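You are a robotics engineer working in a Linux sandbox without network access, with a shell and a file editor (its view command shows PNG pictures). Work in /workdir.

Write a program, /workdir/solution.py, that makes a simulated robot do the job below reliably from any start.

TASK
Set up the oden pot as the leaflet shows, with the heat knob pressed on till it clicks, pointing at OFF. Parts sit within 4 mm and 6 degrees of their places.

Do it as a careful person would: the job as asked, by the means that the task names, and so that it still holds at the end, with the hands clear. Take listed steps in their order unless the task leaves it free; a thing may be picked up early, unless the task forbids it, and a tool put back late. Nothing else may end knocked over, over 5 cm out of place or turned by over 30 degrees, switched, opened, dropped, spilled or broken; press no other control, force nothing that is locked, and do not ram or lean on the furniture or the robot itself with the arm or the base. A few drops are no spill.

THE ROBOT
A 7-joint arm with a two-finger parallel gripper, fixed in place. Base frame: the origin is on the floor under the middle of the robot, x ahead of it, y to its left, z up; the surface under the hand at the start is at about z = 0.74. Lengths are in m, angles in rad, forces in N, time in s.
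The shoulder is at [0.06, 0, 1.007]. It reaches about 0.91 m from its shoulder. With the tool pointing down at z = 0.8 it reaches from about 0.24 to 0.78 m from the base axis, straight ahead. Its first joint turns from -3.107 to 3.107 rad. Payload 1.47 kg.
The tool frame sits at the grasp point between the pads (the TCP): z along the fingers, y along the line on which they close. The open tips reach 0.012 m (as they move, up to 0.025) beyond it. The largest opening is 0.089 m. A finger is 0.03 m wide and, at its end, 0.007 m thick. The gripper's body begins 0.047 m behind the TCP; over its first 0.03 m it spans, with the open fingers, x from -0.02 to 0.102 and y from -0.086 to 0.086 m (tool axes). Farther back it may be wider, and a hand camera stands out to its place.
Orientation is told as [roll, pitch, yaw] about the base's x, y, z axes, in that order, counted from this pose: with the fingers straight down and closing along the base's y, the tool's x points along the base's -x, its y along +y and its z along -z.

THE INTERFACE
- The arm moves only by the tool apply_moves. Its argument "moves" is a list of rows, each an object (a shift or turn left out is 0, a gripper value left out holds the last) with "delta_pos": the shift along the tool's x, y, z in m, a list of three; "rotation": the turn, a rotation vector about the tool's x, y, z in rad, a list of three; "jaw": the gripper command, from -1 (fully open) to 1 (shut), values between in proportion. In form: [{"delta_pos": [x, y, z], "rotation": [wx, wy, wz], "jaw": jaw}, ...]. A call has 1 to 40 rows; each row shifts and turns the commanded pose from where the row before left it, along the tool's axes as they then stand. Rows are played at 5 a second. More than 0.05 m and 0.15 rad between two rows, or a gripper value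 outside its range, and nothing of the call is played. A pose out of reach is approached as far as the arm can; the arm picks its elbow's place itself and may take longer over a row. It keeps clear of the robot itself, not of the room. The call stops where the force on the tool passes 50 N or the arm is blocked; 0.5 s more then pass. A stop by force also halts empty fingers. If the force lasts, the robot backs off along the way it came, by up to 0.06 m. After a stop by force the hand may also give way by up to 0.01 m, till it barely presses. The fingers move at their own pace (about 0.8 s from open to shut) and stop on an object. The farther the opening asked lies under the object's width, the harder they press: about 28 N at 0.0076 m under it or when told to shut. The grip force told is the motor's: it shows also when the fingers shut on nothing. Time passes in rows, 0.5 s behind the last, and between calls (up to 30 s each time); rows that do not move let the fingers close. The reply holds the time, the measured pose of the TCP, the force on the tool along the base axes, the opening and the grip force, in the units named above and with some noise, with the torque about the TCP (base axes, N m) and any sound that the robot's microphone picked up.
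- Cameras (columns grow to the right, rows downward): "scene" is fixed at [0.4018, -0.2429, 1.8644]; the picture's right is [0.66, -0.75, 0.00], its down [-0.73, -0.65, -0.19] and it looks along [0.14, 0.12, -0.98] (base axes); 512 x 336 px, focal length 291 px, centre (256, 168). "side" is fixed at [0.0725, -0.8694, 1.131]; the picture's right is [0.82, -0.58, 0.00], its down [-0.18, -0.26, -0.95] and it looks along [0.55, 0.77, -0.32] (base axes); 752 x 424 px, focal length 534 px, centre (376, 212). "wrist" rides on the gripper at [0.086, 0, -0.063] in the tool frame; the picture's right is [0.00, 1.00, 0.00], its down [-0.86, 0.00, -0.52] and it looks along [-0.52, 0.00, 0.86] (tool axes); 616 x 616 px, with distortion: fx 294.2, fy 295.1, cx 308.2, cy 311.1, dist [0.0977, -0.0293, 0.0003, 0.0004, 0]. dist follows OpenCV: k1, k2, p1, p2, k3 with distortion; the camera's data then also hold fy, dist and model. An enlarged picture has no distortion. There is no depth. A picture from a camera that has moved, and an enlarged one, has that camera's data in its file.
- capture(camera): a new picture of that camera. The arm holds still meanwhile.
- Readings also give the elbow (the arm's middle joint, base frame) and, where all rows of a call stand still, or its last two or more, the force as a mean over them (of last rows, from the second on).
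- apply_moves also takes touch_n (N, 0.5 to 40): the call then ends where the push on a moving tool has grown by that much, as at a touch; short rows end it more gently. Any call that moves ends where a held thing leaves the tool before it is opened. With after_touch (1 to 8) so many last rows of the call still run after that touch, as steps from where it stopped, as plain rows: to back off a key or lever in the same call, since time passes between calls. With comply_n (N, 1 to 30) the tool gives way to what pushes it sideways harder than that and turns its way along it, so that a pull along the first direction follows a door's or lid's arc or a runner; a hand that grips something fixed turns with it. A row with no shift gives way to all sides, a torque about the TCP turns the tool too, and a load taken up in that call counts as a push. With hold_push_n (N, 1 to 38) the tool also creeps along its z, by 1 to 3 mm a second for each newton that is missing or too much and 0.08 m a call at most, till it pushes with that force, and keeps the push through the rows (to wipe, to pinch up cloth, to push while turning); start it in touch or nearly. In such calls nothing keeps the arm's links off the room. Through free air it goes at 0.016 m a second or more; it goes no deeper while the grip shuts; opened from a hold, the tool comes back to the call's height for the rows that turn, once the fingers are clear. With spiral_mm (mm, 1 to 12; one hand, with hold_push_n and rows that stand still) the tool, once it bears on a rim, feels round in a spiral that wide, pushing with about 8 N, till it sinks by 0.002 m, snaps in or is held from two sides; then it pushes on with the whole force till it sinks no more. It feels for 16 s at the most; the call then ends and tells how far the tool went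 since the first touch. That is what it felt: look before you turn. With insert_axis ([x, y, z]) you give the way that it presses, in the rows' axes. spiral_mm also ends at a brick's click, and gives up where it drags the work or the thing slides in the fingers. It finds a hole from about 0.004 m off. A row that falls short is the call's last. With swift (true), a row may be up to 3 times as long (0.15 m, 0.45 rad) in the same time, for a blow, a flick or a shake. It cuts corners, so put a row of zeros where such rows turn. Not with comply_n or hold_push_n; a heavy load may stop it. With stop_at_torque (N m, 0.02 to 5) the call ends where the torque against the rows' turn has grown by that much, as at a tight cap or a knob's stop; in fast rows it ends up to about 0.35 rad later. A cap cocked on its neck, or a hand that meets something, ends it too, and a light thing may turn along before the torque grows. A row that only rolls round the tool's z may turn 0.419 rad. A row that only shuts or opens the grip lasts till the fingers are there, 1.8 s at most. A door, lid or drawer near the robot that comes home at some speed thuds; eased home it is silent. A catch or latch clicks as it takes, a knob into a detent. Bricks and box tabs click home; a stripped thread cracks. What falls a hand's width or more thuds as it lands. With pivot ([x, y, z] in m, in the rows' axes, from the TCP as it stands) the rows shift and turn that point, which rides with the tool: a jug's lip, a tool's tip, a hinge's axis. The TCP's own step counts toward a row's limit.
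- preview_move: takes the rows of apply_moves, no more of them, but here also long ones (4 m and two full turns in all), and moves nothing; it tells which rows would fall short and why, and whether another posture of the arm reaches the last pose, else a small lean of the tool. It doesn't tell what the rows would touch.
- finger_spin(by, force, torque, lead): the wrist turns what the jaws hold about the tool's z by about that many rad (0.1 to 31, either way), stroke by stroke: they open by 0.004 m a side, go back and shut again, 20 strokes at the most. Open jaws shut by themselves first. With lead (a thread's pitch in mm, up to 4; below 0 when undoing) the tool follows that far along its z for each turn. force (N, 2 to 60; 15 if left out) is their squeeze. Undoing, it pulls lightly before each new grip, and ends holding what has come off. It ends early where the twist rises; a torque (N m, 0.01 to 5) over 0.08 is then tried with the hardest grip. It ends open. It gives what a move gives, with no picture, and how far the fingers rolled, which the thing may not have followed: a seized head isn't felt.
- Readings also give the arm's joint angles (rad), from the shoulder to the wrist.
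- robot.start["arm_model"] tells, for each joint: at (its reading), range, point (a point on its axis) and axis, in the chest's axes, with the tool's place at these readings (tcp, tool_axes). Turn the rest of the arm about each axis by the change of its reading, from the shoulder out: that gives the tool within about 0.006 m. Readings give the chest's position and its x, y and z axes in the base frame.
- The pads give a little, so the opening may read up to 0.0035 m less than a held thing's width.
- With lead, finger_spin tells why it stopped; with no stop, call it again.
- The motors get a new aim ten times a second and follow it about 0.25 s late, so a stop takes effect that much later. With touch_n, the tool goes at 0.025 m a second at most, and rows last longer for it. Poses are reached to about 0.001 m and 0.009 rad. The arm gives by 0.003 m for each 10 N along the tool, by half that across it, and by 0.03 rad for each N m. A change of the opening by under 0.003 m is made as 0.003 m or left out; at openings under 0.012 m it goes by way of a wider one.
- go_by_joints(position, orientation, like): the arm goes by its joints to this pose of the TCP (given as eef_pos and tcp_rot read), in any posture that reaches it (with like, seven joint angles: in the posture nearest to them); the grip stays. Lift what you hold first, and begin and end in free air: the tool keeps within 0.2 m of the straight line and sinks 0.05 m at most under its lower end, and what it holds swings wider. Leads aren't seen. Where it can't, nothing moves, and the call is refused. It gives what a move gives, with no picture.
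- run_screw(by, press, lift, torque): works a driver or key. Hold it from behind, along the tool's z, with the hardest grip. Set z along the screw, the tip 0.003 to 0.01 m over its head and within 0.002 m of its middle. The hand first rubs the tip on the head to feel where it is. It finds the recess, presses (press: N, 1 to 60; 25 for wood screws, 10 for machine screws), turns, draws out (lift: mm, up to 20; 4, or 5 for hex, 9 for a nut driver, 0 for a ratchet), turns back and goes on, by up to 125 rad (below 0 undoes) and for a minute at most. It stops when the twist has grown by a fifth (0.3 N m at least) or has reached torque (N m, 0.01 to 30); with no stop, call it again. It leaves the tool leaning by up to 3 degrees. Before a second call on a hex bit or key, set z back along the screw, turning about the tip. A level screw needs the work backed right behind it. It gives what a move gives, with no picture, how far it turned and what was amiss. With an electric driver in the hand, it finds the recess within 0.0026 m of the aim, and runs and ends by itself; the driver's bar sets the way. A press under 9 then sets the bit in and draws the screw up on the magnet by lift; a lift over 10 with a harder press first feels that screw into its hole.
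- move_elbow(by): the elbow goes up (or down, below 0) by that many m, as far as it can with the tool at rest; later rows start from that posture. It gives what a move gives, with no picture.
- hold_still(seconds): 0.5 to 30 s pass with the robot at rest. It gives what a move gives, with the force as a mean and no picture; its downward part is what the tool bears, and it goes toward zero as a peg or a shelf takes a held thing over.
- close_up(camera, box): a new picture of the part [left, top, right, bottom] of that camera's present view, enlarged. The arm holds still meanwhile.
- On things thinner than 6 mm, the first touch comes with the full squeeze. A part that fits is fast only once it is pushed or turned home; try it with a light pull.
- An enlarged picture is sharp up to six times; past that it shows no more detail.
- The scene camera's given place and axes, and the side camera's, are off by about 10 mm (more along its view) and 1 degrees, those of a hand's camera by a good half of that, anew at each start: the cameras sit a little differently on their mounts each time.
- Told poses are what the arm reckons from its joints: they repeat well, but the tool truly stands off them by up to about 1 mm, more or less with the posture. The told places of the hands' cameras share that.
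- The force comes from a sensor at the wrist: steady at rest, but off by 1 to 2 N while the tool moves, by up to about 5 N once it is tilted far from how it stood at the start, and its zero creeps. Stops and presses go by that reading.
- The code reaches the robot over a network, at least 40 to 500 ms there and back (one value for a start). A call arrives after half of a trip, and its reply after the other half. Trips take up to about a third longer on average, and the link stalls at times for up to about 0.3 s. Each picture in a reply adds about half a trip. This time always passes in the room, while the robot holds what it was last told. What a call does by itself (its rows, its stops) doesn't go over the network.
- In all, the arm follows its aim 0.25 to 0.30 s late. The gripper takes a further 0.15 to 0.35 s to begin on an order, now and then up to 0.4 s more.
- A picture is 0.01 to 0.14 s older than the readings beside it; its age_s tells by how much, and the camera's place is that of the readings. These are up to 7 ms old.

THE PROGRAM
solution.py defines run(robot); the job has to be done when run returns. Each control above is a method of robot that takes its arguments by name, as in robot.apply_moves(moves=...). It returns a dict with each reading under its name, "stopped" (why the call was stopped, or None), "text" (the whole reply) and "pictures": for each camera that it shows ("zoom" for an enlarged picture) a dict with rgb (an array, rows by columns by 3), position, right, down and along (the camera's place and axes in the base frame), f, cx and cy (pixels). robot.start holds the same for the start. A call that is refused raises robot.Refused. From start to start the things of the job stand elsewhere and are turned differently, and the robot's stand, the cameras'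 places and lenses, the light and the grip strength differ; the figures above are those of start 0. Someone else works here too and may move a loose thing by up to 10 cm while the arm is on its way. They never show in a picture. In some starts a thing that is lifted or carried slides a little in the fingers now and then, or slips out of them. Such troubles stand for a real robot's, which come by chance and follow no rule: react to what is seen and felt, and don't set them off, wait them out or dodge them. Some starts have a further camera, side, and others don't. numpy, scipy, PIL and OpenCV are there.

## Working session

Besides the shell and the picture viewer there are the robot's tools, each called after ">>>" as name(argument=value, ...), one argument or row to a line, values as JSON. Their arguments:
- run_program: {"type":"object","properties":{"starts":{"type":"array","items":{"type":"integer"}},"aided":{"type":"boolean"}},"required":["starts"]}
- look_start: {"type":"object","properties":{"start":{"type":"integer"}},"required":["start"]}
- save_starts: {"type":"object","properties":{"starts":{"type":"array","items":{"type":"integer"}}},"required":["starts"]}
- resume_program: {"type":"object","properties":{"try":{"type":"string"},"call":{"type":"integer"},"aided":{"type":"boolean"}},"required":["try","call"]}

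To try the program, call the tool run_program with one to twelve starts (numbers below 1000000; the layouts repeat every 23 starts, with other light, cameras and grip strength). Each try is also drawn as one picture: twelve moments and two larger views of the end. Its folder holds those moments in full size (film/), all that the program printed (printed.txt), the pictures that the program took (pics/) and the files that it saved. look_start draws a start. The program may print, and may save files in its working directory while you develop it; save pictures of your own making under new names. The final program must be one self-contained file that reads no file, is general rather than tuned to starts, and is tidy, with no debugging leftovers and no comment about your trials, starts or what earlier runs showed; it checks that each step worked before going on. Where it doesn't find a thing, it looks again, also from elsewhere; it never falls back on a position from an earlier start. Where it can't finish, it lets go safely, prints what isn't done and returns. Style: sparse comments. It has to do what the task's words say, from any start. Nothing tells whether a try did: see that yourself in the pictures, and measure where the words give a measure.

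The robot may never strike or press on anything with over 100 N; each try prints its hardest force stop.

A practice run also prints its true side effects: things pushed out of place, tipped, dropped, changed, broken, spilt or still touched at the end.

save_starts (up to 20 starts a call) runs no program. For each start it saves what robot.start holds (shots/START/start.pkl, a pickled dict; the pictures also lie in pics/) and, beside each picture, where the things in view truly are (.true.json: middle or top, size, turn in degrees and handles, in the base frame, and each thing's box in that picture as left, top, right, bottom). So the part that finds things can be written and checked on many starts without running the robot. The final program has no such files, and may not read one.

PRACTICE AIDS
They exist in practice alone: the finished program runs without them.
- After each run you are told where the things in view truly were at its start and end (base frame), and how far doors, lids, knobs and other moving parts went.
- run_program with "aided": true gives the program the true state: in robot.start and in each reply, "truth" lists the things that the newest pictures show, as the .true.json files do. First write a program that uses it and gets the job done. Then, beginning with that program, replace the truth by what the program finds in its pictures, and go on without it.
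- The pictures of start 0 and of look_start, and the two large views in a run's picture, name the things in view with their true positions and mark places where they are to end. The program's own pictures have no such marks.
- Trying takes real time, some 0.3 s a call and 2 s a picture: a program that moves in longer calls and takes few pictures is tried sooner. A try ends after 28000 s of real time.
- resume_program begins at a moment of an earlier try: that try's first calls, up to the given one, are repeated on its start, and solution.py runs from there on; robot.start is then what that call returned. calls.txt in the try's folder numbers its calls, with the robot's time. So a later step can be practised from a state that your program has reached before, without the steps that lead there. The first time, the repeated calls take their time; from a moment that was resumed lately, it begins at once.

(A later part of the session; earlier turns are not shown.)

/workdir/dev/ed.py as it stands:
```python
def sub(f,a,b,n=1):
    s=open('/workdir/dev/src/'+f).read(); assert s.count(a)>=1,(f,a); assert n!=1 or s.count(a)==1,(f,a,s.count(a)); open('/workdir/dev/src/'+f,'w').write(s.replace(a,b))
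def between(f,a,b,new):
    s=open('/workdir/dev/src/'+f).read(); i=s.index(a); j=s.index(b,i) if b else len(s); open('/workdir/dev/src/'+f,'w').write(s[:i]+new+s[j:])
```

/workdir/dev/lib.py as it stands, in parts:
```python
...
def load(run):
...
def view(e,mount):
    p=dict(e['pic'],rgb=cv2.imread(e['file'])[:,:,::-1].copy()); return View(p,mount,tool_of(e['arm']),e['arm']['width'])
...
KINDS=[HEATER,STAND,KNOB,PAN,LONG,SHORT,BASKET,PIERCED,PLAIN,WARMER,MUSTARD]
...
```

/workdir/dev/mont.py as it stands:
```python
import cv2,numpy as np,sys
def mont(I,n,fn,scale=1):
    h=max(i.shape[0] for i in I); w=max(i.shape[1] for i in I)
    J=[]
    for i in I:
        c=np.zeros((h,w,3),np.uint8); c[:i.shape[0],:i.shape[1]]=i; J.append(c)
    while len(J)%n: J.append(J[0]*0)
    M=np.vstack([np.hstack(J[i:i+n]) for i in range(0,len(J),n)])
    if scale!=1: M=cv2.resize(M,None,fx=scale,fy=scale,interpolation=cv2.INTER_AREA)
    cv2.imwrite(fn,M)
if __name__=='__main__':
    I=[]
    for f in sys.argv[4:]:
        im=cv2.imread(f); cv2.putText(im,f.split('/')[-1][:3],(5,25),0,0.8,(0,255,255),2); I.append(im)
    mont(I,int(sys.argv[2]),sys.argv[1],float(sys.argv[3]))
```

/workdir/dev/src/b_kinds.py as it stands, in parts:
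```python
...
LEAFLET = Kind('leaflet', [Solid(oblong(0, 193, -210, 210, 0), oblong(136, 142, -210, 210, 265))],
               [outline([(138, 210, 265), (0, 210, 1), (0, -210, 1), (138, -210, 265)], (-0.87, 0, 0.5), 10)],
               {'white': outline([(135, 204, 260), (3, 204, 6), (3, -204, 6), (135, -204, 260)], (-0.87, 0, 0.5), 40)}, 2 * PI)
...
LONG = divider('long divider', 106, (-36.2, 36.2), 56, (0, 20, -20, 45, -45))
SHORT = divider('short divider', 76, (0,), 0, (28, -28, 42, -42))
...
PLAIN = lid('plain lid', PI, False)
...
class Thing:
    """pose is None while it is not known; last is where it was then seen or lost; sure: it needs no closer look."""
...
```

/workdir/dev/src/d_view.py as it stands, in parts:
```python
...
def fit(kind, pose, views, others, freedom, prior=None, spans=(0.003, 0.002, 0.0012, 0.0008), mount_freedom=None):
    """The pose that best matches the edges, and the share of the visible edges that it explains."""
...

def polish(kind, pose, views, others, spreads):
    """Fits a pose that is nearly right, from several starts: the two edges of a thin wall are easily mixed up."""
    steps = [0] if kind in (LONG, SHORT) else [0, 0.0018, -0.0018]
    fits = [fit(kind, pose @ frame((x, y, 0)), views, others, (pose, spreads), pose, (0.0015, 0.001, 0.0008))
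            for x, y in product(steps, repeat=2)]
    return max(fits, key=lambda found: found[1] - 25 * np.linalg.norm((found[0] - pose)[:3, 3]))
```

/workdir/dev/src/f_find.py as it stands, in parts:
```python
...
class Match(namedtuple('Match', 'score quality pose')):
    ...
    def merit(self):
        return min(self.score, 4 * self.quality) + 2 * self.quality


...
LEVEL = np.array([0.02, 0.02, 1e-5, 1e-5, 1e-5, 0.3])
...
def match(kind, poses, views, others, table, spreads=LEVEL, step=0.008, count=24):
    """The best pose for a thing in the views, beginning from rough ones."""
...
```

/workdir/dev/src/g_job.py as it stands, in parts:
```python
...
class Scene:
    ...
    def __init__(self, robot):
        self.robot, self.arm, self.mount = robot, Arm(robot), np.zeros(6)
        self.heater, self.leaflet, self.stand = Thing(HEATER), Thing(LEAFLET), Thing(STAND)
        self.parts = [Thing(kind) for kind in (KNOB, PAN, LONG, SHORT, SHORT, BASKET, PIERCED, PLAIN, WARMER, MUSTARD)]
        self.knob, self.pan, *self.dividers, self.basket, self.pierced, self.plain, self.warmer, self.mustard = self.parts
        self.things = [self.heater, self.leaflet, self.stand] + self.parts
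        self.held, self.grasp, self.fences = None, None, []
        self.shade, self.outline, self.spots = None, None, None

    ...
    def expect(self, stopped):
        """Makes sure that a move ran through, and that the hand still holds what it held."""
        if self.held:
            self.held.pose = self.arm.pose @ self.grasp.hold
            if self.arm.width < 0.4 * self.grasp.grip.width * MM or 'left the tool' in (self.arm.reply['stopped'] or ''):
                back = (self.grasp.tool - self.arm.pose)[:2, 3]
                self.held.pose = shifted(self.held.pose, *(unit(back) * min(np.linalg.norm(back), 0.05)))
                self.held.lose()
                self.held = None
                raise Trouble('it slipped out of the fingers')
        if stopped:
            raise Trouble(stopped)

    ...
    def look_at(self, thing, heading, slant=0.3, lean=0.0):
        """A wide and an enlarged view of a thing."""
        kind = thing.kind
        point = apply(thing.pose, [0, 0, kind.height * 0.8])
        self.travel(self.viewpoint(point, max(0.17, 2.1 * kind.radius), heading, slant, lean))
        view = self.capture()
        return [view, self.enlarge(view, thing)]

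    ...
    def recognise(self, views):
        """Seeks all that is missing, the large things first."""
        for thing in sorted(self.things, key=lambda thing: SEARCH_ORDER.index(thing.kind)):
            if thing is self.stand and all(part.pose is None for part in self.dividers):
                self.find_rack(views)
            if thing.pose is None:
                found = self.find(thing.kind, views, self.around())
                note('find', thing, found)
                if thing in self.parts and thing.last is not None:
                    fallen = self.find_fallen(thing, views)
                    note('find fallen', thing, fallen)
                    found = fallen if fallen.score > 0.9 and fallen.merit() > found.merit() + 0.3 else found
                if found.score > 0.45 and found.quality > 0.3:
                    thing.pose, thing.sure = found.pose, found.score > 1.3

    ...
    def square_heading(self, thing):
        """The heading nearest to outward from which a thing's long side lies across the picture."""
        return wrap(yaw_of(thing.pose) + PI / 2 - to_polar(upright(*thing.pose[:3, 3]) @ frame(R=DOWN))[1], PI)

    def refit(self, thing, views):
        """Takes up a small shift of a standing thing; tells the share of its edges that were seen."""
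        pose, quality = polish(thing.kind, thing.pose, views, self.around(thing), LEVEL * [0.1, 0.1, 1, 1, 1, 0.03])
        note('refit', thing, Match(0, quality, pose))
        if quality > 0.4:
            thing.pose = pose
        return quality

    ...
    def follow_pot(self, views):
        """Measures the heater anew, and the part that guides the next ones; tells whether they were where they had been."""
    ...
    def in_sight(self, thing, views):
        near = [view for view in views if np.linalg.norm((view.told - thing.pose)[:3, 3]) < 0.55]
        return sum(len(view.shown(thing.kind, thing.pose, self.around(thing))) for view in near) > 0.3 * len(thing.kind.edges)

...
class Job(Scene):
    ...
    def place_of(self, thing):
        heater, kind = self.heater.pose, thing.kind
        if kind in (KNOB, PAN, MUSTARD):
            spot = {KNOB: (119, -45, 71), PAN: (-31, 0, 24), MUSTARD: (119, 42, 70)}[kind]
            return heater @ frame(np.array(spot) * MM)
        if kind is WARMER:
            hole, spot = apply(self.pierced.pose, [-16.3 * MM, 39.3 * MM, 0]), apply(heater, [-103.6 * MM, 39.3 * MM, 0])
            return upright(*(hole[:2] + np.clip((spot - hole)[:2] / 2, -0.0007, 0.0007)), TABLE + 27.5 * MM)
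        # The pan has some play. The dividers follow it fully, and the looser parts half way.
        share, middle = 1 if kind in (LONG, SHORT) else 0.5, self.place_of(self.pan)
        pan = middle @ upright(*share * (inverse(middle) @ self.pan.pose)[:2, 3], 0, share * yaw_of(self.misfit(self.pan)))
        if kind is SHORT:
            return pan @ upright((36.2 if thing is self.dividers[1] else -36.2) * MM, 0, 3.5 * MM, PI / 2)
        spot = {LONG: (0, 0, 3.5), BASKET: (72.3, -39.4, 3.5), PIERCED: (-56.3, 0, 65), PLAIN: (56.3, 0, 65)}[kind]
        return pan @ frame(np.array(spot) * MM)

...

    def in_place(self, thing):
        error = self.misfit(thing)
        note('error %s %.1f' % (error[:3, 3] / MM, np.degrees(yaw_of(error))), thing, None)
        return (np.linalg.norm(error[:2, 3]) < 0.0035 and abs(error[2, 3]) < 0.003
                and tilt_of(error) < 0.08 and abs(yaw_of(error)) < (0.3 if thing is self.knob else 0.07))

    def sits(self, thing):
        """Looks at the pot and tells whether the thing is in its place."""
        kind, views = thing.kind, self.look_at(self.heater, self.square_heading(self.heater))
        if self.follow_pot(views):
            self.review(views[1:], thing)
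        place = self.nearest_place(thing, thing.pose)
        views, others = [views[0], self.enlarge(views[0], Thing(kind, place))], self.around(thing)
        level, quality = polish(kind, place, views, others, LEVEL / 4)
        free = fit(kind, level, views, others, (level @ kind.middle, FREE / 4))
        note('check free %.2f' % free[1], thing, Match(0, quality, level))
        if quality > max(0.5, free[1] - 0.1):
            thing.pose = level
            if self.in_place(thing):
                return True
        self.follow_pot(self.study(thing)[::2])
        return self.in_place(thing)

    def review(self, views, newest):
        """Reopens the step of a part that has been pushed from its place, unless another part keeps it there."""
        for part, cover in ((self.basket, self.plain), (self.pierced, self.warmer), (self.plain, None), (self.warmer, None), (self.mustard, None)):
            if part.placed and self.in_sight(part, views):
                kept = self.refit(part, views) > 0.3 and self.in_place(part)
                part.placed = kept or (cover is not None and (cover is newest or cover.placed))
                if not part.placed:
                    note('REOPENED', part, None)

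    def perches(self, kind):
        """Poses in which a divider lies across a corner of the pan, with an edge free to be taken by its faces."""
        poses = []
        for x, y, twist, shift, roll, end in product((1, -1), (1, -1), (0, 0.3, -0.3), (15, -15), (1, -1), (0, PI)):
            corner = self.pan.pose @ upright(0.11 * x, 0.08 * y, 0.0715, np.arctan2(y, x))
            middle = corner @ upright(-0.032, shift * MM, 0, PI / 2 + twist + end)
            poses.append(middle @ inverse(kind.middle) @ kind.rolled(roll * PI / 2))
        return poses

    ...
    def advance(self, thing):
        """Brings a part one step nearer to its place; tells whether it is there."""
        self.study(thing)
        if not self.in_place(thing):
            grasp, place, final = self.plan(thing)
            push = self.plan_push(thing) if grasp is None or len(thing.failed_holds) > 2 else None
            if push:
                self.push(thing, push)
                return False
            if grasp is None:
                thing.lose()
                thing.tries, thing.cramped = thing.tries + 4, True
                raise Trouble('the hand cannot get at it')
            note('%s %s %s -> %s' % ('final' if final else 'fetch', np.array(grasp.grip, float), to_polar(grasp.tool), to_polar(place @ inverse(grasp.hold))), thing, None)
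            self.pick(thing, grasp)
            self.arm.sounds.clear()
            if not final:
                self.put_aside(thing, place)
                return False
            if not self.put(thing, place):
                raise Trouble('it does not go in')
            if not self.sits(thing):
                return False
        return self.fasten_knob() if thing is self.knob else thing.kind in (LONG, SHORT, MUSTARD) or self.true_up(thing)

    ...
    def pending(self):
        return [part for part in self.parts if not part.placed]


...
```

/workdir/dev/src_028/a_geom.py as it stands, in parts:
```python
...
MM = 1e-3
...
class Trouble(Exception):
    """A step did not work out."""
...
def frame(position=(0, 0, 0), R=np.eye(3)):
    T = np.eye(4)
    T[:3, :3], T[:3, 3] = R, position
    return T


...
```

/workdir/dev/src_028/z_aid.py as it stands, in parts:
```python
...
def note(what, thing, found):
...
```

```bash
cd /workdir/dev && grep -c "lid: lowered" /workdir/runs/0[12][0-9]*/dev.txt /workdir/runs/030*/dev.txt | awk -F: '{s+=$2} END {print s}'; grep -E "lid: spiral" /workdir/runs/0[123][0-9]*/dev.txt | cut -c1-110; python - <<'E'
import pickle,glob,numpy as np
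rows=[]
for d in sorted(glob.glob('/workdir/runs/0[123]*')):
    try: L=pickle.load(open(d+'/log.pkl','rb'))
    except Exception: continue
    if 'truth' not in L[-1]: continue
    for i,e in enumerate(L):
        for n in e.get('notes',[]):
            if n[0].startswith('lowered') and 'lid' in n[1] and 'truth' in e:
                T={t['name']:t for t in e['truth']}
                if 'inner pan' not in T or n[1] not in T or 'oden heater' not in T: continue
                a=np.radians(T['oden heater']['yaw']); R=np.array([[np.cos(a),np.sin(a)],[-np.sin(a),np.cos(a)]])
                xy=R@(np.array(T[n[1]]['centre'][:2])-T['inner pan']['centre'][:2])*1000
                if abs(abs(xy[0])-56)<8 and abs(xy[1])<8: rows.append((abs(xy[0])-56.3,xy[1],float(n[0].split()[-1]),n[1][:2],d[-12:]))
rows.sort()
print(len(rows))
for r in rows:
    if r[0]>0.4 or r[2]>2 or r[0]<-1.5: print('%.1f %.1f h%.1f %s %s'%r)
E
```

```text
57
/workdir/runs/017_start11/dev.txt:296/73 pierced lid: spiral [-0.62 -2.61 -0.85] t: 527.7 eef_pos: [0.5819, -0
/workdir/runs/028_start234/dev.txt:384/84 pierced lid: spiral [ 1.2   0.54 -1.17] t: 712.6 eef_pos: [0.5383, 0
/workdir/runs/030_start241/dev.txt:341/81 pierced lid: spiral [-3.76  4.72 -0.43] t: 610.6 eef_pos: [0.5793, -
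51
-3.2 -1.8 h-0.8 pi 030_start241
-2.7 -0.4 h0.3 pi 030_start236
-2.1 3.5 h-0.9 pi /017_start11
-1.7 0.5 h0.4 pl 028_start232
-1.6 0.9 h-0.1 pl /019_start15
-1.6 -0.4 h-0.1 pl s/017_start6
0.4 0.9 h5.4 pi /017_start11
0.4 0.9 h0.5 pl 029_start237
0.4 -0.1 h-0.0 pl 030_start236
0.5 0.1 h0.8 pl /017_start12
0.6 -0.1 h-0.1 pi /017_start11
0.6 -0.1 h5.0 pi 030_start241
0.7 -1.0 h0.1 pi 030_start243
0.7 0.0 h0.2 pl /020_start18
0.7 1.0 h0.4 pi 030_start240
0.7 0.0 h0.6 pi /017_start13
0.7 -0.0 h0.6 pi /019_start14
0.8 1.1 h-0.1 pl 030_start241
0.8 2.0 h3.7 pi 028_start234
0.8 1.0 h0.7 pi 028_start233
0.9 1.0 h0.8 pl s/018_start3
0.9 0.0 h-0.0 pl 028_start233
1.0 1.2 h0.0 pi 029_start232
1.0 0.2 h0.3 pi 028_start232
1.2 1.0 h0.8 pi 028_start231
1.3 -0.3 h-0.3 pi 029_start238
```

```bash
cd /workdir/dev && python - <<'E'
import glob,re,numpy as np,collections
S=collections.defaultdict(list); R=collections.defaultdict(list)
for f in sorted(glob.glob('/workdir/runs/02[89]*/dev.txt')+glob.glob('/workdir/runs/030*/dev.txt')):
    for l in open(f):
        m=re.match(r'\d+/\d+ (.*?): (check free [\d.]+|refit) s0.00 q([\d.]+) moved \[(.*?)\] err \[(.*?)\]',l)
        if m:
            e=np.array(m[5].split(),float); (S if 'check' in m[2] else R)[m[1]].append((float(m[3]),round(float(np.hypot(*e[:2])),1)))
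for D in S,R:
  for k,v in D.items():
    v.sort(); q=np.array(v); print(k,len(v),'q pct',np.percentile(q[:,0],[10,50,90]).round(2),'low',v[:5],'bad',[x for x in v if x[1]>1.6 and x[0]>.3][:14])
  print()
E
```

```text
heat knob 35 q pct [0.78 0.85 0.92] low [(0.65, 1.5), (0.77, 0.1), (0.77, 0.7), (0.78, 0.4), (0.79, 0.6)] bad [(0.81, 2.0), (0.82, 2.2), (0.89, 2.3), (0.89, 2.4), (0.89, 2.8), (0.9, 3.0), (0.91, 2.4), (0.92, 1.7), (0.92, 1.8)]
inner pan 19 q pct [0.77 0.85 0.89] low [(0.73, 1.4), (0.73, 1.9), (0.78, 0.4), (0.79, 0.9), (0.8, 1.1)] bad [(0.73, 1.9), (0.85, 2.3)]
long divider 16 q pct [0.6  0.72 0.82] low [(0.44, 1.1), (0.56, 1.6), (0.65, 0.8), (0.66, 1.0), (0.66, 1.1)] bad [(0.71, 2.1), (0.8, 2.4), (0.81, 2.5)]
short divider 32 q pct [0.54 0.73 0.94] low [(0.42, 1.0), (0.44, 2.4), (0.52, 3.1), (0.54, 1.3), (0.55, 0.4)] bad [(0.44, 2.4), (0.52, 3.1), (0.57, 2.4), (0.63, 2.1), (0.74, 2.1), (0.79, 1.8), (0.8, 2.6), (0.92, 1.9), (0.92, 2.8), (0.92, 4.6), (0.96, 3.1)]
tofu basket 18 q pct [0.74 0.82 0.86] low [(0.68, 1.5), (0.73, 2.2), (0.74, 1.0), (0.74, 1.5), (0.76, 1.2)] bad [(0.73, 2.2), (0.85, 1.8), (0.86, 2.7), (0.87, 1.9)]
pierced lid 17 q pct [0.79 0.93 0.95] low [(0.58, 6.0), (0.72, 0.8), (0.83, 2.2), (0.85, 0.7), (0.86, 0.5)] bad [(0.58, 6.0), (0.83, 2.2), (0.89, 1.7), (0.92, 1.8), (0.93, 2.2), (0.94, 1.8), (0.94, 1.9)]
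plain lid 17 q pct [0.88 0.93 0.95] low [(0.8, 0.9), (0.88, 1.3), (0.88, 1.7), (0.89, 0.8), (0.91, 0.6)] bad [(0.88, 1.7), (0.91, 1.9), (0.95, 1.7), (0.95, 2.2)]
sake warmer 20 q pct [0.84 0.9  0.93] low [(0.82, 0.1), (0.82, 0.6), (0.84, 1.2), (0.85, 0.9), (0.85, 2.1)] bad [(0.85, 2.1), (0.9, 1.8), (0.9, 2.1), (0.92, 2.3), (0.92, 2.3)]
mustard pot 15 q pct [0.77 0.88 0.91] low [(0.76, 0.5), (0.77, 1.2), (0.78, 0.6), (0.79, 0.4), (0.8, 0.1)] bad [(0.88, 2.0)]

inner pan 246 q pct [0.   0.83 0.91] low [(0.0, 0.1), (0.0, 0.2), (0.0, 0.2), (0.0, 0.4), (0.0, 0.4)] bad [(0.33, 5.4), (0.35, 2.6), (0.35, 5.3), (0.38, 5.3), (0.42, 1.8), (0.43, 2.8), (0.43, 3.0), (0.5, 1.7), (0.5, 1.9), (0.56, 1.8), (0.56, 4.7), (0.61, 4.7), (0.65, 2.7), (0.66, 2.9)]
tofu basket 17 q pct [0.78 0.86 0.9 ] low [(0.74, 1.2), (0.76, 2.6), (0.79, 2.8), (0.83, 0.6), (0.83, 1.3)] bad [(0.76, 2.6), (0.79, 2.8), (0.86, 2.0), (0.88, 1.7), (0.89, 2.3)]
pierced lid 85 q pct [0.73 0.85 0.91] low [(0.0, 0.8), (0.0, 1.0), (0.61, 0.7), (0.67, 2.8), (0.68, 1.5)] bad [(0.67, 2.8), (0.85, 2.3), (0.86, 1.7), (0.86, 1.8), (0.86, 1.9), (0.86, 2.0), (0.87, 1.8), (0.87, 2.1), (0.87, 2.2), (0.88, 1.9), (0.88, 2.2), (0.88, 2.2), (0.88, 2.2), (0.89, 2.0)]
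plain lid 35 q pct [0.81 0.88 0.93] low [(0.56, 3.4), (0.75, 1.4), (0.76, 1.3), (0.8, 2.0), (0.82, 0.2)] bad [(0.56, 3.4), (0.8, 2.0), (0.82, 1.8), (0.83, 1.7), (0.89, 1.8), (0.92, 2.0), (0.93, 1.8), (0.93, 1.8), (0.93, 1.9), (0.95, 2.1)]
```

```bash
cd /workdir/dev && ls; cat lib.py st.py ed.py; ls /workdir/runs/030_start241 /workdir/runs/030_start241/pics | head -30; du -sh /workdir/runs; df -h /workdir | tail -1
```

```text
base0.py
base1.py
build.sh
cal14.pkl
cal2_14.pkl
cal_005_start21.pkl
cal_006_start14.pkl
cals.pkl
chk.py
ed.py
er.py
er2.py
i0.pkl
i1.pkl
lib.py
m.py
m2.py
m3.py
m4.py
m_heater.py
m_parts.py
mont.py
n.sh
o0.txt
o1.txt
par.sh
plantest.py
resume.txt
src
src_014
src_017
src_020
src_028
st.py
t1.py
t10.py
t11.py
t12.py
t13.py
t14.py
t15.py
t16.py
t17.py
t18.py
t19.py
t2.py
t20.py
t21.py
t22.py
t23.py
t24.py
t3.py
t4.py
t5.py
t6.py
t7.py
t8.py
t9.py
tr.py
tt.py
world0.pkl
world1.pkl
import pickle,glob,os,sys,types,json,time
import cv2,numpy as np
sys.path.insert(0,'/workdir/dev')
from mont import mont
SRC=[f for f in sorted(os.listdir('/workdir/dev/src')) if f[0] in 'abcdefg' and f.endswith('.py')]+['z_aid.py']
for f in SRC: exec(compile(open('/workdir/dev/src/'+f).read(),f,'exec'))
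def load(run):
    d='/workdir/runs/'+run; L=pickle.load(open(d+'/log.pkl','rb'))
    F=sorted([f for f in glob.glob(d+'/pics/*.png') if not os.path.basename(f).startswith('000')],key=lambda f:int(os.path.basename(f).split('_')[0]))
    P=[e for e in L if 'pic' in e]; F=F[-len(P):]; assert len(P)==len(F),(len(P),len(F))
    last=None
    for i,(e,f) in enumerate(zip(P,F)):
        e['file']=f; e['i']=i
        if e['call']=='capture': last=e
        elif 'truth' in last: e['truth']=last['truth']
        if 'hold' in last: e['hold']=last['hold']
    return P
def tool_of(a): return frame(a['eef_pos'],Rotation.from_euler('xyz',a['tcp_rot']).as_matrix()@np.diag([-1.,1,-1]))
def view(e,mount):
    p=dict(e['pic'],rgb=cv2.imread(e['file'])[:,:,::-1].copy()); return View(p,mount,tool_of(e['arm']),e['arm']['width'])
def im(e,txt=None):
    a=cv2.imread(e['file']); cv2.putText(a,txt or '%d %s'%(e['i'],e['tag']),(5,20),0,.6,(0,255,255),2); return a
def show(I,n,s=1,f='a'): mont(I,n,f'/workdir/pics/{f}.png',s)
KINDS=[HEATER,STAND,KNOB,PAN,LONG,SHORT,BASKET,PIERCED,PLAIN,WARMER,MUSTARD]
def resting(pose,z=1e-5,tilt=1e-5): return pose,np.array([.02,.02,z,tilt,tilt,.3])
def draw(v,kind,pose,others=(),img=None,col=(0,255,0)):
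    img=v.rgb[:,:,::-1].copy() if img is None else img
    for u in v.project(apply(pose,v.shown(kind,pose,others)[:,:3])): cv2.circle(img,(int(u[0]*16),int(u[1]*16)),18,col,-1,cv2.LINE_AA,4)
    return img
def rectify(v,T,x0,x1,z0,z1,res,y=0,ax=(0,2)):
    a,b=np.meshgrid(np.arange(x0,x1,res)+res/2,np.arange(z1,z0,-res)-res/2); X=np.full(a.shape+(3,),float(y)); X[...,ax[0]]=a; X[...,ax[1]]=b
    u=v.project(apply(T,X*MM)).astype(np.float32); im=cv2.remap(v.rgb,u[...,0],u[...,1],cv2.INTER_LINEAR)[:,:,::-1].copy()
    k=10 if res<.6 else 50
    for x in range(int(np.ceil(x0/k))*k,int(x1),k):
        cv2.line(im,(int((x-x0)/res),0),(int((x-x0)/res),6),(0,255,255),1); cv2.putText(im,str(x),(int((x-x0)/res)-8,16),0,.33,(0,255,255),1)
    for z in range(int(np.ceil(z0/k))*k,int(z1),k):
        cv2.line(im,(0,int((z1-z)/res)),(6,int((z1-z)/res)),(0,255,255),1); cv2.putText(im,str(z),(8,int((z1-z)/res)+4),0,.33,(0,255,255),1)
    return im
import re,glob,sys,collections,numpy as np
D=collections.defaultdict(list)
for f in sorted(sum([glob.glob('/workdir/runs/%s*/dev.txt'%a) for a in sys.argv[1:]],[])):
    for l in open(f):
        m=re.match(r'(\d+)/\d+ ([a-z ]+): (find fallen|find|measure free|measure) s(-?[\d.]+) q([\d.]+).* err \[([^\]]*)\]',l)
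        if m:
            e=np.abs(np.array(m[6].split(),float)).max(); k=m[3]; name=m[2]
            if name in('leaflet','oden heater'): continue
            g='div' if 'divider' in name and 'stand' not in name else 'oth'
            D[k,g].append((float(m[4]),float(m[5]),e,name.split()[0][:4]+f.split('/')[-2].replace('_start','/')[1:]+':'+m[1]))
for k,v in sorted(D.items()):
    lim=8 if 'find' in k[0] else 3.5
    T=sorted([x for x in v if x[2]<lim],key=lambda x:x[0]); F=sorted([x for x in v if x[2]>=lim],key=lambda x:-x[0])
    print(k,len(T),len(F),'median true s%.2f q%.2f'%tuple(np.median([x[:2] for x in T],0)))
    print('   low true ',' '.join('%.2f/%.2f(%s)'%(x[0],x[1],x[3]) for x in T[:7]))
    print('   lowq true',' '.join('%.2f/%.2f(%s)'%(x[0],x[1],x[3]) for x in sorted(T,key=lambda x:x[1])[:4]))
    print('   high false',' '.join('%.2f/%.2f/%d(%s)'%x for x in F[:9]))
def sub(f,a,b,n=1):
    s=open('/workdir/dev/src/'+f).read(); assert s.count(a)>=1,(f,a); assert n!=1 or s.count(a)==1,(f,a,s.count(a)); open('/workdir/dev/src/'+f,'w').write(s.replace(a,b))
def between(f,a,b,new):
    s=open('/workdir/dev/src/'+f).read(); i=s.index(a); j=s.index(b,i) if b else len(s); open('/workdir/dev/src/'+f,'w').write(s[:i]+new+s[j:])
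/workdir/runs/030_start241:
calls.txt
dev.txt
film
film.png
log.pkl
pics
printed.txt
solution.py

/workdir/runs/030_start241/pics:
000_scene.json
000_scene.png
000_side.json
000_side.png
000_wrist.json
000_wrist.png
002_wrist.json
002_wrist.png
006_wrist.json
006_wrist.png
011_wrist.json
011_wrist.png
016_wrist.json
016_wrist.png
017_zoom.json
017_zoom.png
022_wrist.json
022_wrist.png
023_zoom.json
2.5G	/workdir/runs
/dev/vda        252G  4.0G   78G   5% /
```

```bash
cd /workdir/dev && cat t24.py | head -50; python st.py 02 03 | cut -c1-420
```

```text
from lib import *
np.set_printoptions(precision=2,suppress=True,linewidth=200)
def told(p): return frame(p['position'],Rotation.from_matrix(np.array([p['right'],p['down'],p['along']]).T).as_matrix())
for d in sorted(glob.glob('/workdir/runs/02[89]*')+glob.glob('/workdir/runs/01[79]*')):
    L=pickle.load(open(d+'/log.pkl','rb')); A=[];y=[];A2=[];H=[]
    for i,e in enumerate(L):
        if e['call']=='capture':
            C=told(e['pic']); T=tool_of(e['arm']); R=(C@inverse(CAMERA))[:3,:3]
            A.append(np.c_[R,np.eye(3)]); y.append((C-T)[:3,3]*1000); A2.append(np.c_[R,np.eye(3),np.kron(np.eye(3),T[:3,3]-[.5,0,.95])])
        if e['call']=='capture': tr=e.get('truth',[])
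        for n in e.get('notes',[]):
            t=[t for t in tr if t['name']==n[1]]
            if n[0]=='pot' and n[3][1]>.8 and t: H.append((n[3][2][:2,3]-t[0]['centre'][:2])*1000)
    y=np.concatenate(y); A=np.vstack(A); A2=np.vstack(A2); x=np.linalg.lstsq(A,y,rcond=None)[0]; x2=np.linalg.lstsq(A2,y,rcond=None)[0]
    print(d[-12:],'const',x[:3],'base',x[3:],'res',(y-A@x).reshape(-1,3).std(0),'lin',(y-A2@x2).reshape(-1,3).std(0),'heater bias',np.mean(H,0) if H else '')
('find', 'div') 35 20 median true s0.79 q0.57
   low true  -0.48/0.45(shor20/18:356) -0.21/0.20(long20/16:61) -0.03/0.62(shor28/235:48) 0.14/0.41(long28/232:34) 0.16/0.64(long28/230:181) 0.34/0.67(shor28/232:34) 0.51/0.73(shor28/234:35)
   lowq true -0.21/0.20(long20/16:61) 0.56/0.40(long28/235:34) 0.14/0.41(long28/232:34) -0.48/0.45(shor20/18:356)
   high false 0.91/0.86/20(shor20/17:35) 0.84/0.66/15(shor28/234:35) 0.81/0.44/18(long20/18:167) 0.57/0.36/44(shor28/230:37) 0.51/0.67/74(long28/230:37) 0.49/0.53/16(shor28/235:34) 0.38/0.52/17(shor28/235:34) 0.26/0.52/46(shor20/18:451) 0.20/0.27/207(long20/18:261)
('find', 'oth') 174 17 median true s2.03 q0.81
   low true  0.19/0.45(tofu20/18:650) 0.58/0.80(must30/241:36) 0.72/0.67(sake30/241:36) 0.86/0.64(tofu28/235:34) 0.87/0.79(must20/18:37) 0.89/0.82(tofu20/18:37) 0.94/0.83(must30/236:34)
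   lowq true 0.19/0.45(tofu20/18:650) 1.52/0.47(inne28/235:34) 1.13/0.58(sake28/235:34) 2.63/0.58(tofu20/19:38)
   high false 1.91/0.62/27(tofu29/236:271) 1.90/0.59/27(tofu29/236:294) 1.78/0.57/27(tofu29/236:320) 1.58/0.49/27(tofu29/236:244) 1.26/0.45/14(heat20/17:61) 1.17/0.72/288(pier20/18:736) 0.66/0.59/27(sake20/18:906) 0.39/0.33/358(plai28/234:428) 0.27/0.57/535(tofu28/235:167)
('find fallen', 'div') 18 3 median true s2.36 q0.80
   low true  0.98/0.80(long20/18:167) 1.10/0.84(long20/16:161) 1.28/0.52(shor28/235:167) 1.31/0.60(long28/232:150) 1.80/0.71(shor20/19:297) 1.88/0.88(shor20/18:356) 2.01/0.64(shor20/18:451)
   lowq true 1.28/0.52(shor28/235:167) 1.31/0.60(long28/232:150) 2.01/0.64(shor20/18:451) 2.23/0.70(long20/19:171)
   high false 0.99/0.55/120(shor20/18:193) 0.82/0.27/80(long20/16:61) 0.72/0.67/330(long28/230:181)
('find fallen', 'oth') 30 5 median true s2.60 q0.84
   low true  0.50/0.74(sake30/241:538) 0.73/0.82(sake30/241:567) 0.88/0.80(sake30/241:554) 0.93/0.78(sake30/241:579) 1.35/0.58(must28/235:461) 1.39/0.65(tofu20/18:650) 1.41/0.70(sake26/19:57)
   lowq true 1.35/0.58(must28/235:461) 1.39/0.65(tofu20/18:650) 2.32/0.65(tofu28/235:262) 1.47/0.69(sake30/241:479)
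   high false 0.89/0.58/294(must28/235:432) 0.67/0.42/94(sake20/18:877) 0.54/0.49/467(must28/235:167) 0.47/0.52/31(sake20/18:906) 0.44/0.60/663(tofu28/235:167)
('measure', 'div') 59 2 median true s1.55 q0.78
   low true  1.10/0.79(shor30/242:174) 1.13/0.92(shor29/238:208) 1.25/0.92(shor28/231:147) 1.29/0.95(shor29/230:235) 1.36/0.89(shor29/238:170) 1.38/0.67(shor20/19:272) 1.39/0.54(long28/235:157)
   lowq true 1.39/0.54(long28/235:157) 1.69/0.54(long20/19:143) 1.55/0.56(long30/240:138) 1.51/0.57(long29/238:129)
   high false 1.52/0.88/3(shor20/18:432) -0.05/0.31/76(long28/230:157)
('measure', 'oth') 162 1 median true s2.59 q0.91
   low true  0.97/0.94(sake30/236:350) 1.06/0.87(sake30/241:612) 1.14/0.85(sake30/241:517) 1.24/0.91(must29/237:353) 1.26/0.91(must29/231:382) 1.28/0.91(must28/231:350) 1.30/0.92(must30/240:374)
   lowq true 2.04/0.70(tofu28/235:267) 2.04/0.70(tofu28/235:276) 2.14/0.71(tofu29/238:257) 2.29/0.71(tofu20/18:686)
   high false 0.35/0.25/27(sake20/18:910)
('measure free', 'div') 100 9 median true s2.46 q0.66
   low true  1.21/0.62(shor29/238:253) 1.60/0.82(long20/18:216) 1.78/0.76(long29/238:165) 1.92/0.59(shor27/19:154) 1.95/0.82(long20/18:182) 2.01/0.86(shor30/240:205) 2.02/0.65(shor23/19:26)
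   lowq true 2.33/0.51(shor20/18:547) 2.25/0.52(shor27/19:126) 2.19/0.55(long20/16:612) 2.22/0.56(long20/16:345)
   high false 1.51/0.56/15(shor28/233:176) 1.22/0.57/3(shor28/233:399) 1.17/0.43/361(long28/230:194) 0.76/0.50/69(long28/230:170) 0.20/0.38/32(long20/18:250) 0.07/0.19/74(shor26/19:45) 0.03/0.20/75(shor27/19:49) -0.00/0.20/73(shor24/19:47) -0.61/0.16/24(shor20/18:484)
('measure free', 'oth') 14 3 median true s2.98 q0.76
   low true  2.03/0.75(sake30/241:495) 2.04/0.75(tofu20/18:666) 2.09/0.75(sake30/241:592) 2.22/0.81(inne30/236:136) 2.72/0.72(tofu29/236:309) 2.74/0.90(sake20/18:922) 2.97/0.77(tofu29/236:283)
   lowq true 2.98/0.71(tofu28/234:330) 2.72/0.72(tofu29/236:309) 3.82/0.72(heat20/17:78) 3.00/0.74(tofu29/236:256)
   high false 0.71/0.46/102(sake20/18:889) 0.68/0.33/282(must28/235:444) 0.01/0.40/460(must28/235:422)
```

```bash
cd /workdir/dev && python - <<'E'
import glob,re,numpy as np,collections
S=collections.defaultdict(list)
for f in sorted(glob.glob('/workdir/runs/02[89]*/dev.txt')+glob.glob('/workdir/runs/030*/dev.txt')):
    prev=''
    for l in open(f):
        m=re.match(r'\d+/\d+ (.*?): error \[(.*?)\]',l)
        if m and 'refit' in prev and m[1] in prev: S[m[1]].append((round(float(np.hypot(*np.array(m[2].split(),float)[:2])),1),f[14:26]))
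        prev=l
for k,v in S.items(): print(k,len(v),sorted(v)[-7:])
E
python er.py 029 030 | tail -30
```

```text
tofu basket 17 [(1.4, '029_start238'), (1.4, '030_start241'), (1.5, '029_start230'), (1.6, '028_start232'), (1.7, '028_start235'), (2.2, '030_start241'), (3.3, '028_start234')]
pierced lid 52 [(2.4, '030_start240'), (2.5, '029_start230'), (2.5, '029_start230'), (2.5, '030_start240'), (2.9, '029_start232'), (3.0, '029_start232'), (3.1, '029_start232')]
plain lid 35 [(2.1, '029_start230'), (2.2, '028_start232'), (2.2, '029_start230'), (2.2, '029_start230'), (2.3, '028_start232'), (3.0, '030_start241'), (3.1, '030_start241')]
             heat knob    inner pan    long divide  tofu basket  pierced lid  plain lid    sake warmer  mustard pot 
029/230  true  -0.2 -1.2     0.0 -1.9     0.1 -2.9     0.8 -2.9     1.0 -1.0    -1.0 -1.8     0.7 -1.7     0.7 -0.7  
         bel   -0.0  0.3    -2.5 -5.8    -0.5 -1.4    -0.0 -2.3    -0.0 -1.2    -1.2 -0.7    -0.3 -0.5     0.6  0.0  
029/231  true  -0.2  1.0    -1.2  0.7    -2.2  0.9    -1.3  2.1    -1.5  1.1    -0.8  1.4    -1.7  0.6    -0.4  1.0  
         bel    0.2  0.2     0.0  2.1    -1.7  2.1    -1.4  1.3    -2.2 -0.0    -1.2  0.5    -2.3 -0.1     0.1  0.3  
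029/232  true   0.2 -0.4     0.2 -1.6     0.6 -2.5     1.3 -2.5    -0.8 -0.3     0.2 -1.2    -0.2 -1.6     0.8 -1.1  
         bel    0.1  0.4    -0.2 -5.1    -0.0 -1.1     0.3 -1.7    -1.7  0.1    -0.2 -0.8    -1.5 -0.1     0.5 -0.3  
029/237  true   0.6 -0.0    -0.2 -1.4    -0.2 -1.4     1.3 -0.9     0.3 -2.0     0.2 -0.6    -0.3 -2.7    -0.3 -0.9  
         bel    0.1  0.0    -0.6 -1.0    -0.1 -0.3    -0.4 -0.1    -0.6 -1.2    -0.2  0.4    -1.0 -1.4    -0.4 -0.2  
029/238  true  -0.3 -0.3     0.7  1.5     0.7  1.5     0.0  0.9    -0.6  1.1    -1.0 -0.4    -0.6  1.8    -0.5 -0.0  
         bel   -0.2 -0.2    -0.7  2.5     0.1  1.0    -0.1 -0.6    -0.4  1.3    -0.6  0.5    -1.5 -0.1    -0.8 -0.0  
030/236  true   0.1  0.1     0.6 -0.0     1.6  0.1     1.7  1.0     1.3 -1.3     1.0  0.4     2.0 -1.6     0.8 -0.6  
         bel    0.0  0.1     0.8  0.7     0.1 -1.1    -0.3 -0.1     0.4 -2.1     0.3 -0.2    -0.2 -2.2     0.6 -0.4  
030/240  true   0.1  0.6    -1.0  0.4    -1.0  0.4     1.0  0.4    -1.7  1.0     0.8  0.8    -0.7  1.5     0.1  0.7  
         bel    0.1  0.2     1.1 -0.3    -1.1 -0.7     0.1 -0.4    -1.5  0.8     0.6 -0.1    -1.2  1.0     0.2  0.5  
030/241  true   0.1  0.2    -1.9 -2.5    -1.9 -2.5    -0.9 -3.1    -1.2 -1.0    -0.7 -4.2    -0.4 -1.1    -0.9  1.6  
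         bel    0.1  0.3    -1.8 -1.1    -0.9  1.5    -2.2 -2.6    -2.0 -1.7    -1.3 -3.8    -1.0 -1.5    -1.0  0.7  
030/242  true  -0.9 -0.4     1.0  0.2     1.0  0.2     0.2 -0.9     1.0 -1.3    -0.3  1.1    -0.1 -0.9     0.5 -0.2  
         bel    0.1  0.3     1.3 -0.4     2.0 -0.3    -0.3  0.2     0.8 -0.9     0.1  1.3    -0.7 -1.5     1.2 -0.1  
030/243  true  -0.5  0.7    -0.1  2.0    -1.1  2.0     0.9  1.7    -0.8  1.2    -1.3  1.8    -0.7  1.4    -0.3  0.8  
         bel    0.2  0.4     0.0  1.4    -0.5  0.9     1.0  1.1    -0.6  0.5    -0.3  0.5    -0.5  0.7    -0.1 -0.4  
mean true [-0.1  0.  -0.2 -0.3 -0.2 -0.4  0.5 -0.4 -0.3 -0.2 -0.3 -0.3 -0.2 -0.4  0.   0.1]
mean diff [ 0.2  0.2 -0.1 -0.4 -0.   0.5 -0.8 -0.1 -0.5 -0.2 -0.1  0.  -0.8 -0.1  0.  -0. ]
sd diff [0.4 0.6 1.2 1.8 0.8 1.6 0.7 0.9 0.5 0.6 0.5 0.8 0.6 1.  0.3 0.7]
```

```bash
cd /workdir/dev && grep -E "divider: spiral" /workdir/runs/029*/dev.txt /workdir/runs/030*/dev.txt /workdir/runs/028*/dev.txt | cut -c15-100; python - <<'E'
import pickle,glob,numpy as np
for d in sorted(glob.glob('/workdir/runs/029*')+glob.glob('/workdir/runs/030*')):
    try: L=pickle.load(open(d+'/log.pkl','rb'))
    except Exception: continue
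    s=d[-12:]+' '
    for e in L:
        for n in e.get('notes',[]):
            if n[0].startswith('check free') and n[1]!='heat knob':
                c=[x for x in L[:e['n']] if 'world' in x][-1]
                T={t['name']:t for t in c['truth']}; H=T['oden heater']; a=np.radians(H['yaw']); R=np.array([[np.cos(a),np.sin(a)],[-np.sin(a),np.cos(a)]])
                tr=R@(np.array(T['inner pan']['centre'][:2])-H['centre'][:2])*1000+[31,0]
                c=[x for x in L[e['n']:] if 'world' in x][0]; W=c['world']; a=np.arctan2(W[0][1][1,0],W[0][1][0,0]); R=np.array([[np.cos(a),np.sin(a)],[-np.sin(a),np.cos(a)]])
                b=R@(W[4][1][:2,3]-W[0][1][:2,3])*1000+[31,0] if W[4][1] is not None else [9,9]
                if n[1][:2] in('in','lo','sh','to','pi'): s+='%s %.1f,%.1f(%.1f,%.1f) '%(n[1][:2],*tr,*b)
    print(s)
E
```

```text
029_start231/dev.txt:208/51 short divider: spiral [-0.45  2.82  3.05] t: 374.1 eef_pos
029_start238/dev.txt:190/50 short divider: spiral [-0.02 -1.35  4.55] t: 339.6 eef_pos
028_start233/dev.txt:196/50 short divider: spiral [ 1.2   1.66 67.55] t: 330.0 eef_pos
028_start233/dev.txt:223/50 short divider: spiral [-0.1  -1.3  67.25] t: 373.6 eef_pos
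028_start233/dev.txt:259/51 short divider: spiral [ 1.2  -0.26 67.05] t: 427.3 eef_pos
028_start233/dev.txt:286/51 short divider: spiral [-0.9  -1.1  66.55] t: 471.1 eef_pos
028_start233/dev.txt:322/52 short divider: spiral [ 0.39  0.67 66.35] t: 525.0 eef_pos
028_start233/dev.txt:349/52 short divider: spiral [ 0.4  -0.4  66.15] t: 568.3 eef_pos
029_start230 in -1.1,-0.4(-1.5,0.4) in 0.1,-2.2(-0.5,-0.7) lo 0.1,-2.2(-0.3,-1.3) sh 0.1,-2.2(-0.6,-1.3) sh 0.1,-2.2(-0.5,-1.4) to 0.1,-2.2(-0.5,-1.4) pi 0.1,-2.2(-0.6,-1.4) 
029_start231 in -1.1,2.0(-0.7,0.9) lo -1.1,2.0(-1.0,1.9) sh -0.9,3.0(-1.3,2.8) sh -1.2,1.1(-1.5,1.5) to -1.2,1.1(-1.4,0.2) pi -1.2,1.1(-1.4,0.7) 
029_start232 in -0.3,-0.8(-0.8,-0.4) lo 0.2,-1.7(-0.4,-0.8) sh 0.2,-1.7(-0.6,-0.9) sh 0.2,-1.7(-0.7,-1.9) to 0.2,-1.7(-0.7,-1.4) pi 0.2,-1.7(-0.6,-1.4) 
029_start236 in -0.4,0.1(-0.8,0.0) lo -0.2,-0.9(-0.0,-1.0) sh -0.2,-0.9(-0.0,-1.0) sh -0.2,-0.9(0.0,-1.1) 
029_start237 in -0.2,-1.4(-0.8,-0.3) lo -0.2,-1.4(-0.8,-0.3) sh -0.2,-1.4(-0.9,-0.3) sh -0.2,-1.4(-0.8,-0.2) to -0.2,-1.4(-0.9,-0.2) pi -0.2,-1.4(-0.7,-0.4) 
029_start238 in -0.6,0.9(-0.6,0.1) lo -0.6,0.9(-0.5,1.2) sh 0.7,1.5(0.5,2.0) sh 0.7,1.5(0.6,1.6) to 0.7,1.5(0.5,0.6) to 0.7,1.5(0.5,1.0) pi 0.7,1.5(0.3,0.9) 
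030_start236 in -0.4,0.1(0.2,1.7) lo 0.6,0.2(-0.6,-0.6) sh 0.6,0.2(-0.5,-0.6) sh 0.6,0.2(-0.3,-0.6) to 0.6,0.2(-0.5,-0.7) to 0.6,0.2(-0.4,-0.5) pi 0.6,0.2(-0.2,-0.5) pi 0.6,0.2(-0.1,-0.8) 
030_start240 in -2.1,-0.3(-1.2,-0.4) in -1.1,-0.3(-0.4,-0.8) lo -1.1,-0.3(-0.4,-0.6) sh -1.1,-0.3(-0.4,-0.6) sh -1.0,0.7(-0.5,-0.2) to -1.0,0.7(-0.5,-0.2) pi -1.0,0.7(-0.5,-0.2) 
030_start241 in -0.4,0.5(-0.6,1.0) lo -0.4,0.5(-0.7,1.5) sh -0.2,1.4(-0.7,2.8) sh -0.2,1.4(-0.7,2.8) to -0.2,1.4(-0.7,2.7) to -0.2,1.4(-0.7,2.4) pi -1.9,-2.3(-1.8,0.5) pi -1.9,-2.3(-1.8,-1.0) 
030_start242 in 0.6,-0.7(0.8,-0.0) lo 0.6,-0.7(1.2,-1.0) sh 0.6,-0.7(1.0,0.3) sh 1.0,0.2(1.0,0.0) to 1.0,0.2(1.0,0.3) pi 1.0,0.2(0.8,0.3) 
030_start243 in -0.1,1.9(0.3,1.1) lo -0.1,1.9(0.4,1.4) sh -0.1,1.9(0.4,1.4) sh -0.1,1.9(0.3,1.4) to -0.1,1.9(0.3,1.5) pi -0.1,1.9(0.2,1.4) 
```

```bash
cd /workdir/dev && cp -r src src_030 && python - <<'E'
from ed import *
between('d_view.py','\n\ndef polish',None,'''
def polish(kind, pose, views, others, spreads):
    """Fits a pose that is nearly right, from several starts: the two edges of a thin wall are easily mixed up."""
    fits = []
    for steps in [[0]] if kind in (LONG, SHORT) else [[0, 0.0018, -0.0018], [0, 0.0045, -0.0045]]:
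        fits += [fit(kind, pose @ frame((x, y, 0)), views, others, (pose, spreads), pose, (0.0015, 0.001, 0.0008))
                 for x, y in product(steps, repeat=2)]
        best = max(fits, key=lambda found: found[1] - 25 * np.linalg.norm((found[0] - pose)[:3, 3]))
        if best[1] > 0.75:
            break
    return best


''')
sub('g_job.py',"found = fallen if fallen.score > 0.9 and fallen.merit() > found.merit() + 0.3 else found",
 "if (fallen.score > 0.9 or fallen.quality > 0.72) and fallen.merit() > found.merit() + 0.3:\n                        found = fallen")
sub('g_job.py',"PIERCED: (-56.3, 0, 65), PLAIN: (56.3, 0, 65)","PIERCED: (-55.7, 0, 65), PLAIN: (56.1, 0, 65)")
sub('g_job.py',"def in_place(self, thing):","def in_place(self, thing, slack=0.0035):")
sub('g_job.py',"np.linalg.norm(error[:2, 3]) < 0.0035 and","np.linalg.norm(error[:2, 3]) < slack and")
sub('g_job.py',"if quality > max(0.5, free[1] - 0.1):","if quality > max(0.5 if kind in (LONG, SHORT) else 0.68, free[1] - 0.1):")
between('g_job.py','    def review(','    def perches','''    def review(self, views, newest=None):
        """Reopens the step of a part that has been pushed from its place, unless another part keeps it there."""
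        for part, cover in ((self.pan, self.dividers[0]), (self.basket, self.plain), (self.pierced, self.warmer),
                            (self.plain, None), (self.warmer, None), (self.mustard, None)):
            covered = cover is not None and (cover is newest or cover.placed)
            if part.placed and not covered and self.in_sight(part, views):
                latest = newest is None and not any(later.placed for later in self.parts[self.parts.index(part) + 1:])
                part.placed = self.refit(part, views) > 0.3 and self.in_place(part, 0.0024 if latest else 0.0033)
                if not part.placed:
                    note('REOPENED', part, None)

''')
sub('g_job.py',"""        kind, views = thing.kind, self.look_at(self.heater, self.square_heading(self.heater))
        if self.follow_pot(views):
            self.review(views[1:], thing)
        place =""","""        kind, views = thing.kind, self.inspect(thing)
        place =""")
sub('g_job.py','''    def sits(self, thing):''','''    def inspect(self, newest=None):
        views = self.look_at(self.heater, self.square_heading(self.heater))
        if self.follow_pot(views):
            self.review(views[1:], newest)
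        return views

    def sits(self, thing):''')
sub('g_job.py','''        if not self.in_place(thing):
            grasp, place, final''','''        if not self.in_place(thing):
            if self.fallen:
                # What fell may have struck the parts that were already in.
                self.fallen = False
                self.inspect()
                if thing is not self.pending()[0]:
                    return False
            grasp, place, final''')
sub('g_job.py',"self.held, self.grasp, self.fences = None, None, []","self.held, self.grasp, self.fallen, self.fences = None, None, False, []")
sub('g_job.py',"""                self.held = None
                raise Trouble('it slipped""","""                self.held, self.fallen = None, True
                raise Trouble('it slipped""")
E
tail -5 src/d_view.py; head -3 src/e_plan.py; sh build.sh
```

```text
        if best[1] > 0.75:
            break
    return best


# ---------------------------------------------------------------- planning

class Relief:
```

```bash
cd /workdir/dev && cat > t25.py <<'E'
from lib import *
np.set_printoptions(precision=1,suppress=True,linewidth=200)
K={k.name:k for k in KINDS+[LEAFLET]}
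for d in sorted(glob.glob('/workdir/runs/029*')+glob.glob('/workdir/runs/030*')+glob.glob('/workdir/runs/028*')):
    if not os.path.exists(d+'/log.pkl'): continue
    P=load(d.split('/')[-1])
    for i,e in enumerate(P):
        for n in e.get('notes',[]):
            if n[0]=='refit' and 0.01<n[3][1]<0.75:
                c=e if e['call']=='capture' else [x for x in P[:i] if x['call']=='capture'][-1]
                vs=[view(x,c['mount']) for x in ([e] if e is c else [c,e] if n[1]=='inner pan' else [e])]
                others=[Thing(K[a],p) for a,p in c['world'] if p is not None and a!=n[1]]
                t=[t for t in c['truth'] if t['name']==n[1]]
                if not t: continue
                pose,q=polish(K[n[1]],n[2],vs,others,LEVEL*[.1,.1,1,1,1,.03])
                print(d[-12:],e['n'],n[1],'old q%.2f'%n[3][1],(n[3][2][:2,3]-t[0]['centre'][:2])/MM,'new q%.2f'%q,(pose[:2,3]-t[0]['centre'][:2])/MM)
E
timeout 570 python t25.py
```

```text
028_start231 286 inner pan old q0.50 [ 1.7 -0.9] new q0.50 [1.5 0.3]
028_start232 313 inner pan old q0.52 [-0.3  0.2] new q0.67 [-1.5 -2.1]
028_start232 396 inner pan old q0.64 [ 1.  -0.2] new q0.64 [0.1 0.5]
028_start233 547 inner pan old q0.45 [ 1.3 -0.4] new q0.45 [ 0.6 -0.4]
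028_start233 573 pierced lid old q0.73 [ 0.1 -0.2] new q0.81 [ 0.3 -0.5]
028_start233 583 pierced lid old q0.74 [ 0.8 -0.4] new q0.79 [ 0.2 -0.6]
028_start233 611 pierced lid old q0.73 [ 0.5 -0.3] new q0.76 [ 0.3 -0.9]
028_start234 289 inner pan old q0.74 [2.3 1.4] new q0.87 [0.7 1.9]
028_start234 343 inner pan old q0.65 [2.5 1. ] new q0.93 [0.2 1.6]
028_start234 374 inner pan old q0.43 [2.4 1.4] new q0.60 [0.9 1.4]
028_start234 394 tofu basket old q0.74 [-1.1  0.5] new q0.74 [-0.5  1.3]
028_start234 412 inner pan old q0.33 [-1.   0.6] new q0.30 [0.  0.6]
028_start234 452 inner pan old q0.48 [-0.9  0.6] new q0.37 [-0.4  0.6]
028_start234 481 pierced lid old q0.70 [-0.8  0.7] new q0.71 [-0.3  1.2]
028_start235 211 inner pan old q0.70 [-1.3 -0.4] new q0.72 [-0.7  0.6]
028_start235 251 inner pan old q0.74 [-0.4 -1. ] new q0.74 [ 0.5 -0.2]
028_start235 325 inner pan old q0.74 [-0.2 -0.8] new q0.75 [ 0.2 -0.4]
028_start235 345 inner pan old q0.72 [ 0.4 -0.9] new q0.61 [-0.4 -0.9]
028_start235 399 pierced lid old q0.68 [-1.5  0.3] new q0.68 [-0.9  0.8]
029_start230 342 inner pan old q0.67 [ 3.4 -0.5] new q0.78 [ 3.2 -0.3]
029_start230 372 inner pan old q0.35 [ 4.9 -1.9] new q0.59 [5.  2.6]
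029_start230 388 inner pan old q0.38 [ 4.8 -2.3] new q0.45 [ 2.9 -2.5]
029_start230 416 inner pan old q0.33 [ 4.9 -2.2] new q0.85 [ 3.  -2.3]
029_start231 298 inner pan old q0.50 [ 1.6 -0.5] new q0.40 [ 1.6 -0. ]
029_start231 405 inner pan old q0.43 [ 0.2 -3. ] new q0.83 [ 2.6 -5. ]
029_start232 278 inner pan old q0.62 [ 0.3 -1. ] new q0.55 [-0.5 -1.4]
029_start232 348 inner pan old q0.72 [ 4.1 -2.6] new q0.75 [ 3.6 -2. ]
029_start232 364 inner pan old q0.56 [ 4.1 -2.3] new q0.55 [ 3.4 -1.9]
029_start232 394 inner pan old q0.61 [ 4.3 -2. ] new q0.78 [4.2 2.1]
029_start238 151 inner pan old q0.73 [-1.6  0.8] new q0.71 [-1.1  0.7]
029_start238 394 inner pan old q0.54 [-1.5  0.6] new q0.46 [-1.6  0.8]
029_start238 421 inner pan old q0.35 [-2.3  1.3] new q0.38 [-0.6 -0.1]
029_start238 421 pierced lid old q0.67 [-2.8  0.4] new q0.68 [-1.9  0.5]
029_start238 484 inner pan old q0.50 [-0.2  0.7] new q0.84 [-0. -2.]
030_start236 289 inner pan old q0.62 [ 0.7 -0.6] new q0.61 [ 0.7 -0.6]
030_start236 344 inner pan old q0.42 [ 1.8 -0.2] new q0.83 [ 4.5 -2.5]
030_start240 313 inner pan old q0.56 [ 0.1 -1.8] new q0.76 [-0.3 -0. ]
030_start240 325 inner pan old q0.17 [ 1.4 -1.4] new q0.53 [ 3.5 -1.6]
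030_start240 341 inner pan old q0.54 [ 0.8 -1. ] new q0.58 [ 0.8 -1.9]
030_start240 358 pierced lid old q0.73 [1.1 0.3] new q0.73 [1.1 0.3]
030_start241 170 inner pan old q0.68 [ 0.8 -0.8] new q0.67 [ 0.8 -0.8]
030_start241 351 inner pan old q0.66 [ 0.6 -2.8] new q0.66 [ 0.6 -2.8]
030_start241 439 inner pan old q0.45 [-0.  -0.6] new q0.45 [-0.  -0.6]
030_start241 636 plain lid old q0.56 [ 1.  -3.3] new q0.93 [ 0.6 -0.7]
030_start242 138 inner pan old q0.73 [0.4 0.4] new q0.73 [0.4 0.4]
030_start242 373 pierced lid old q0.61 [-0.6 -0.4] new q0.61 [-0.6 -0.4]
```

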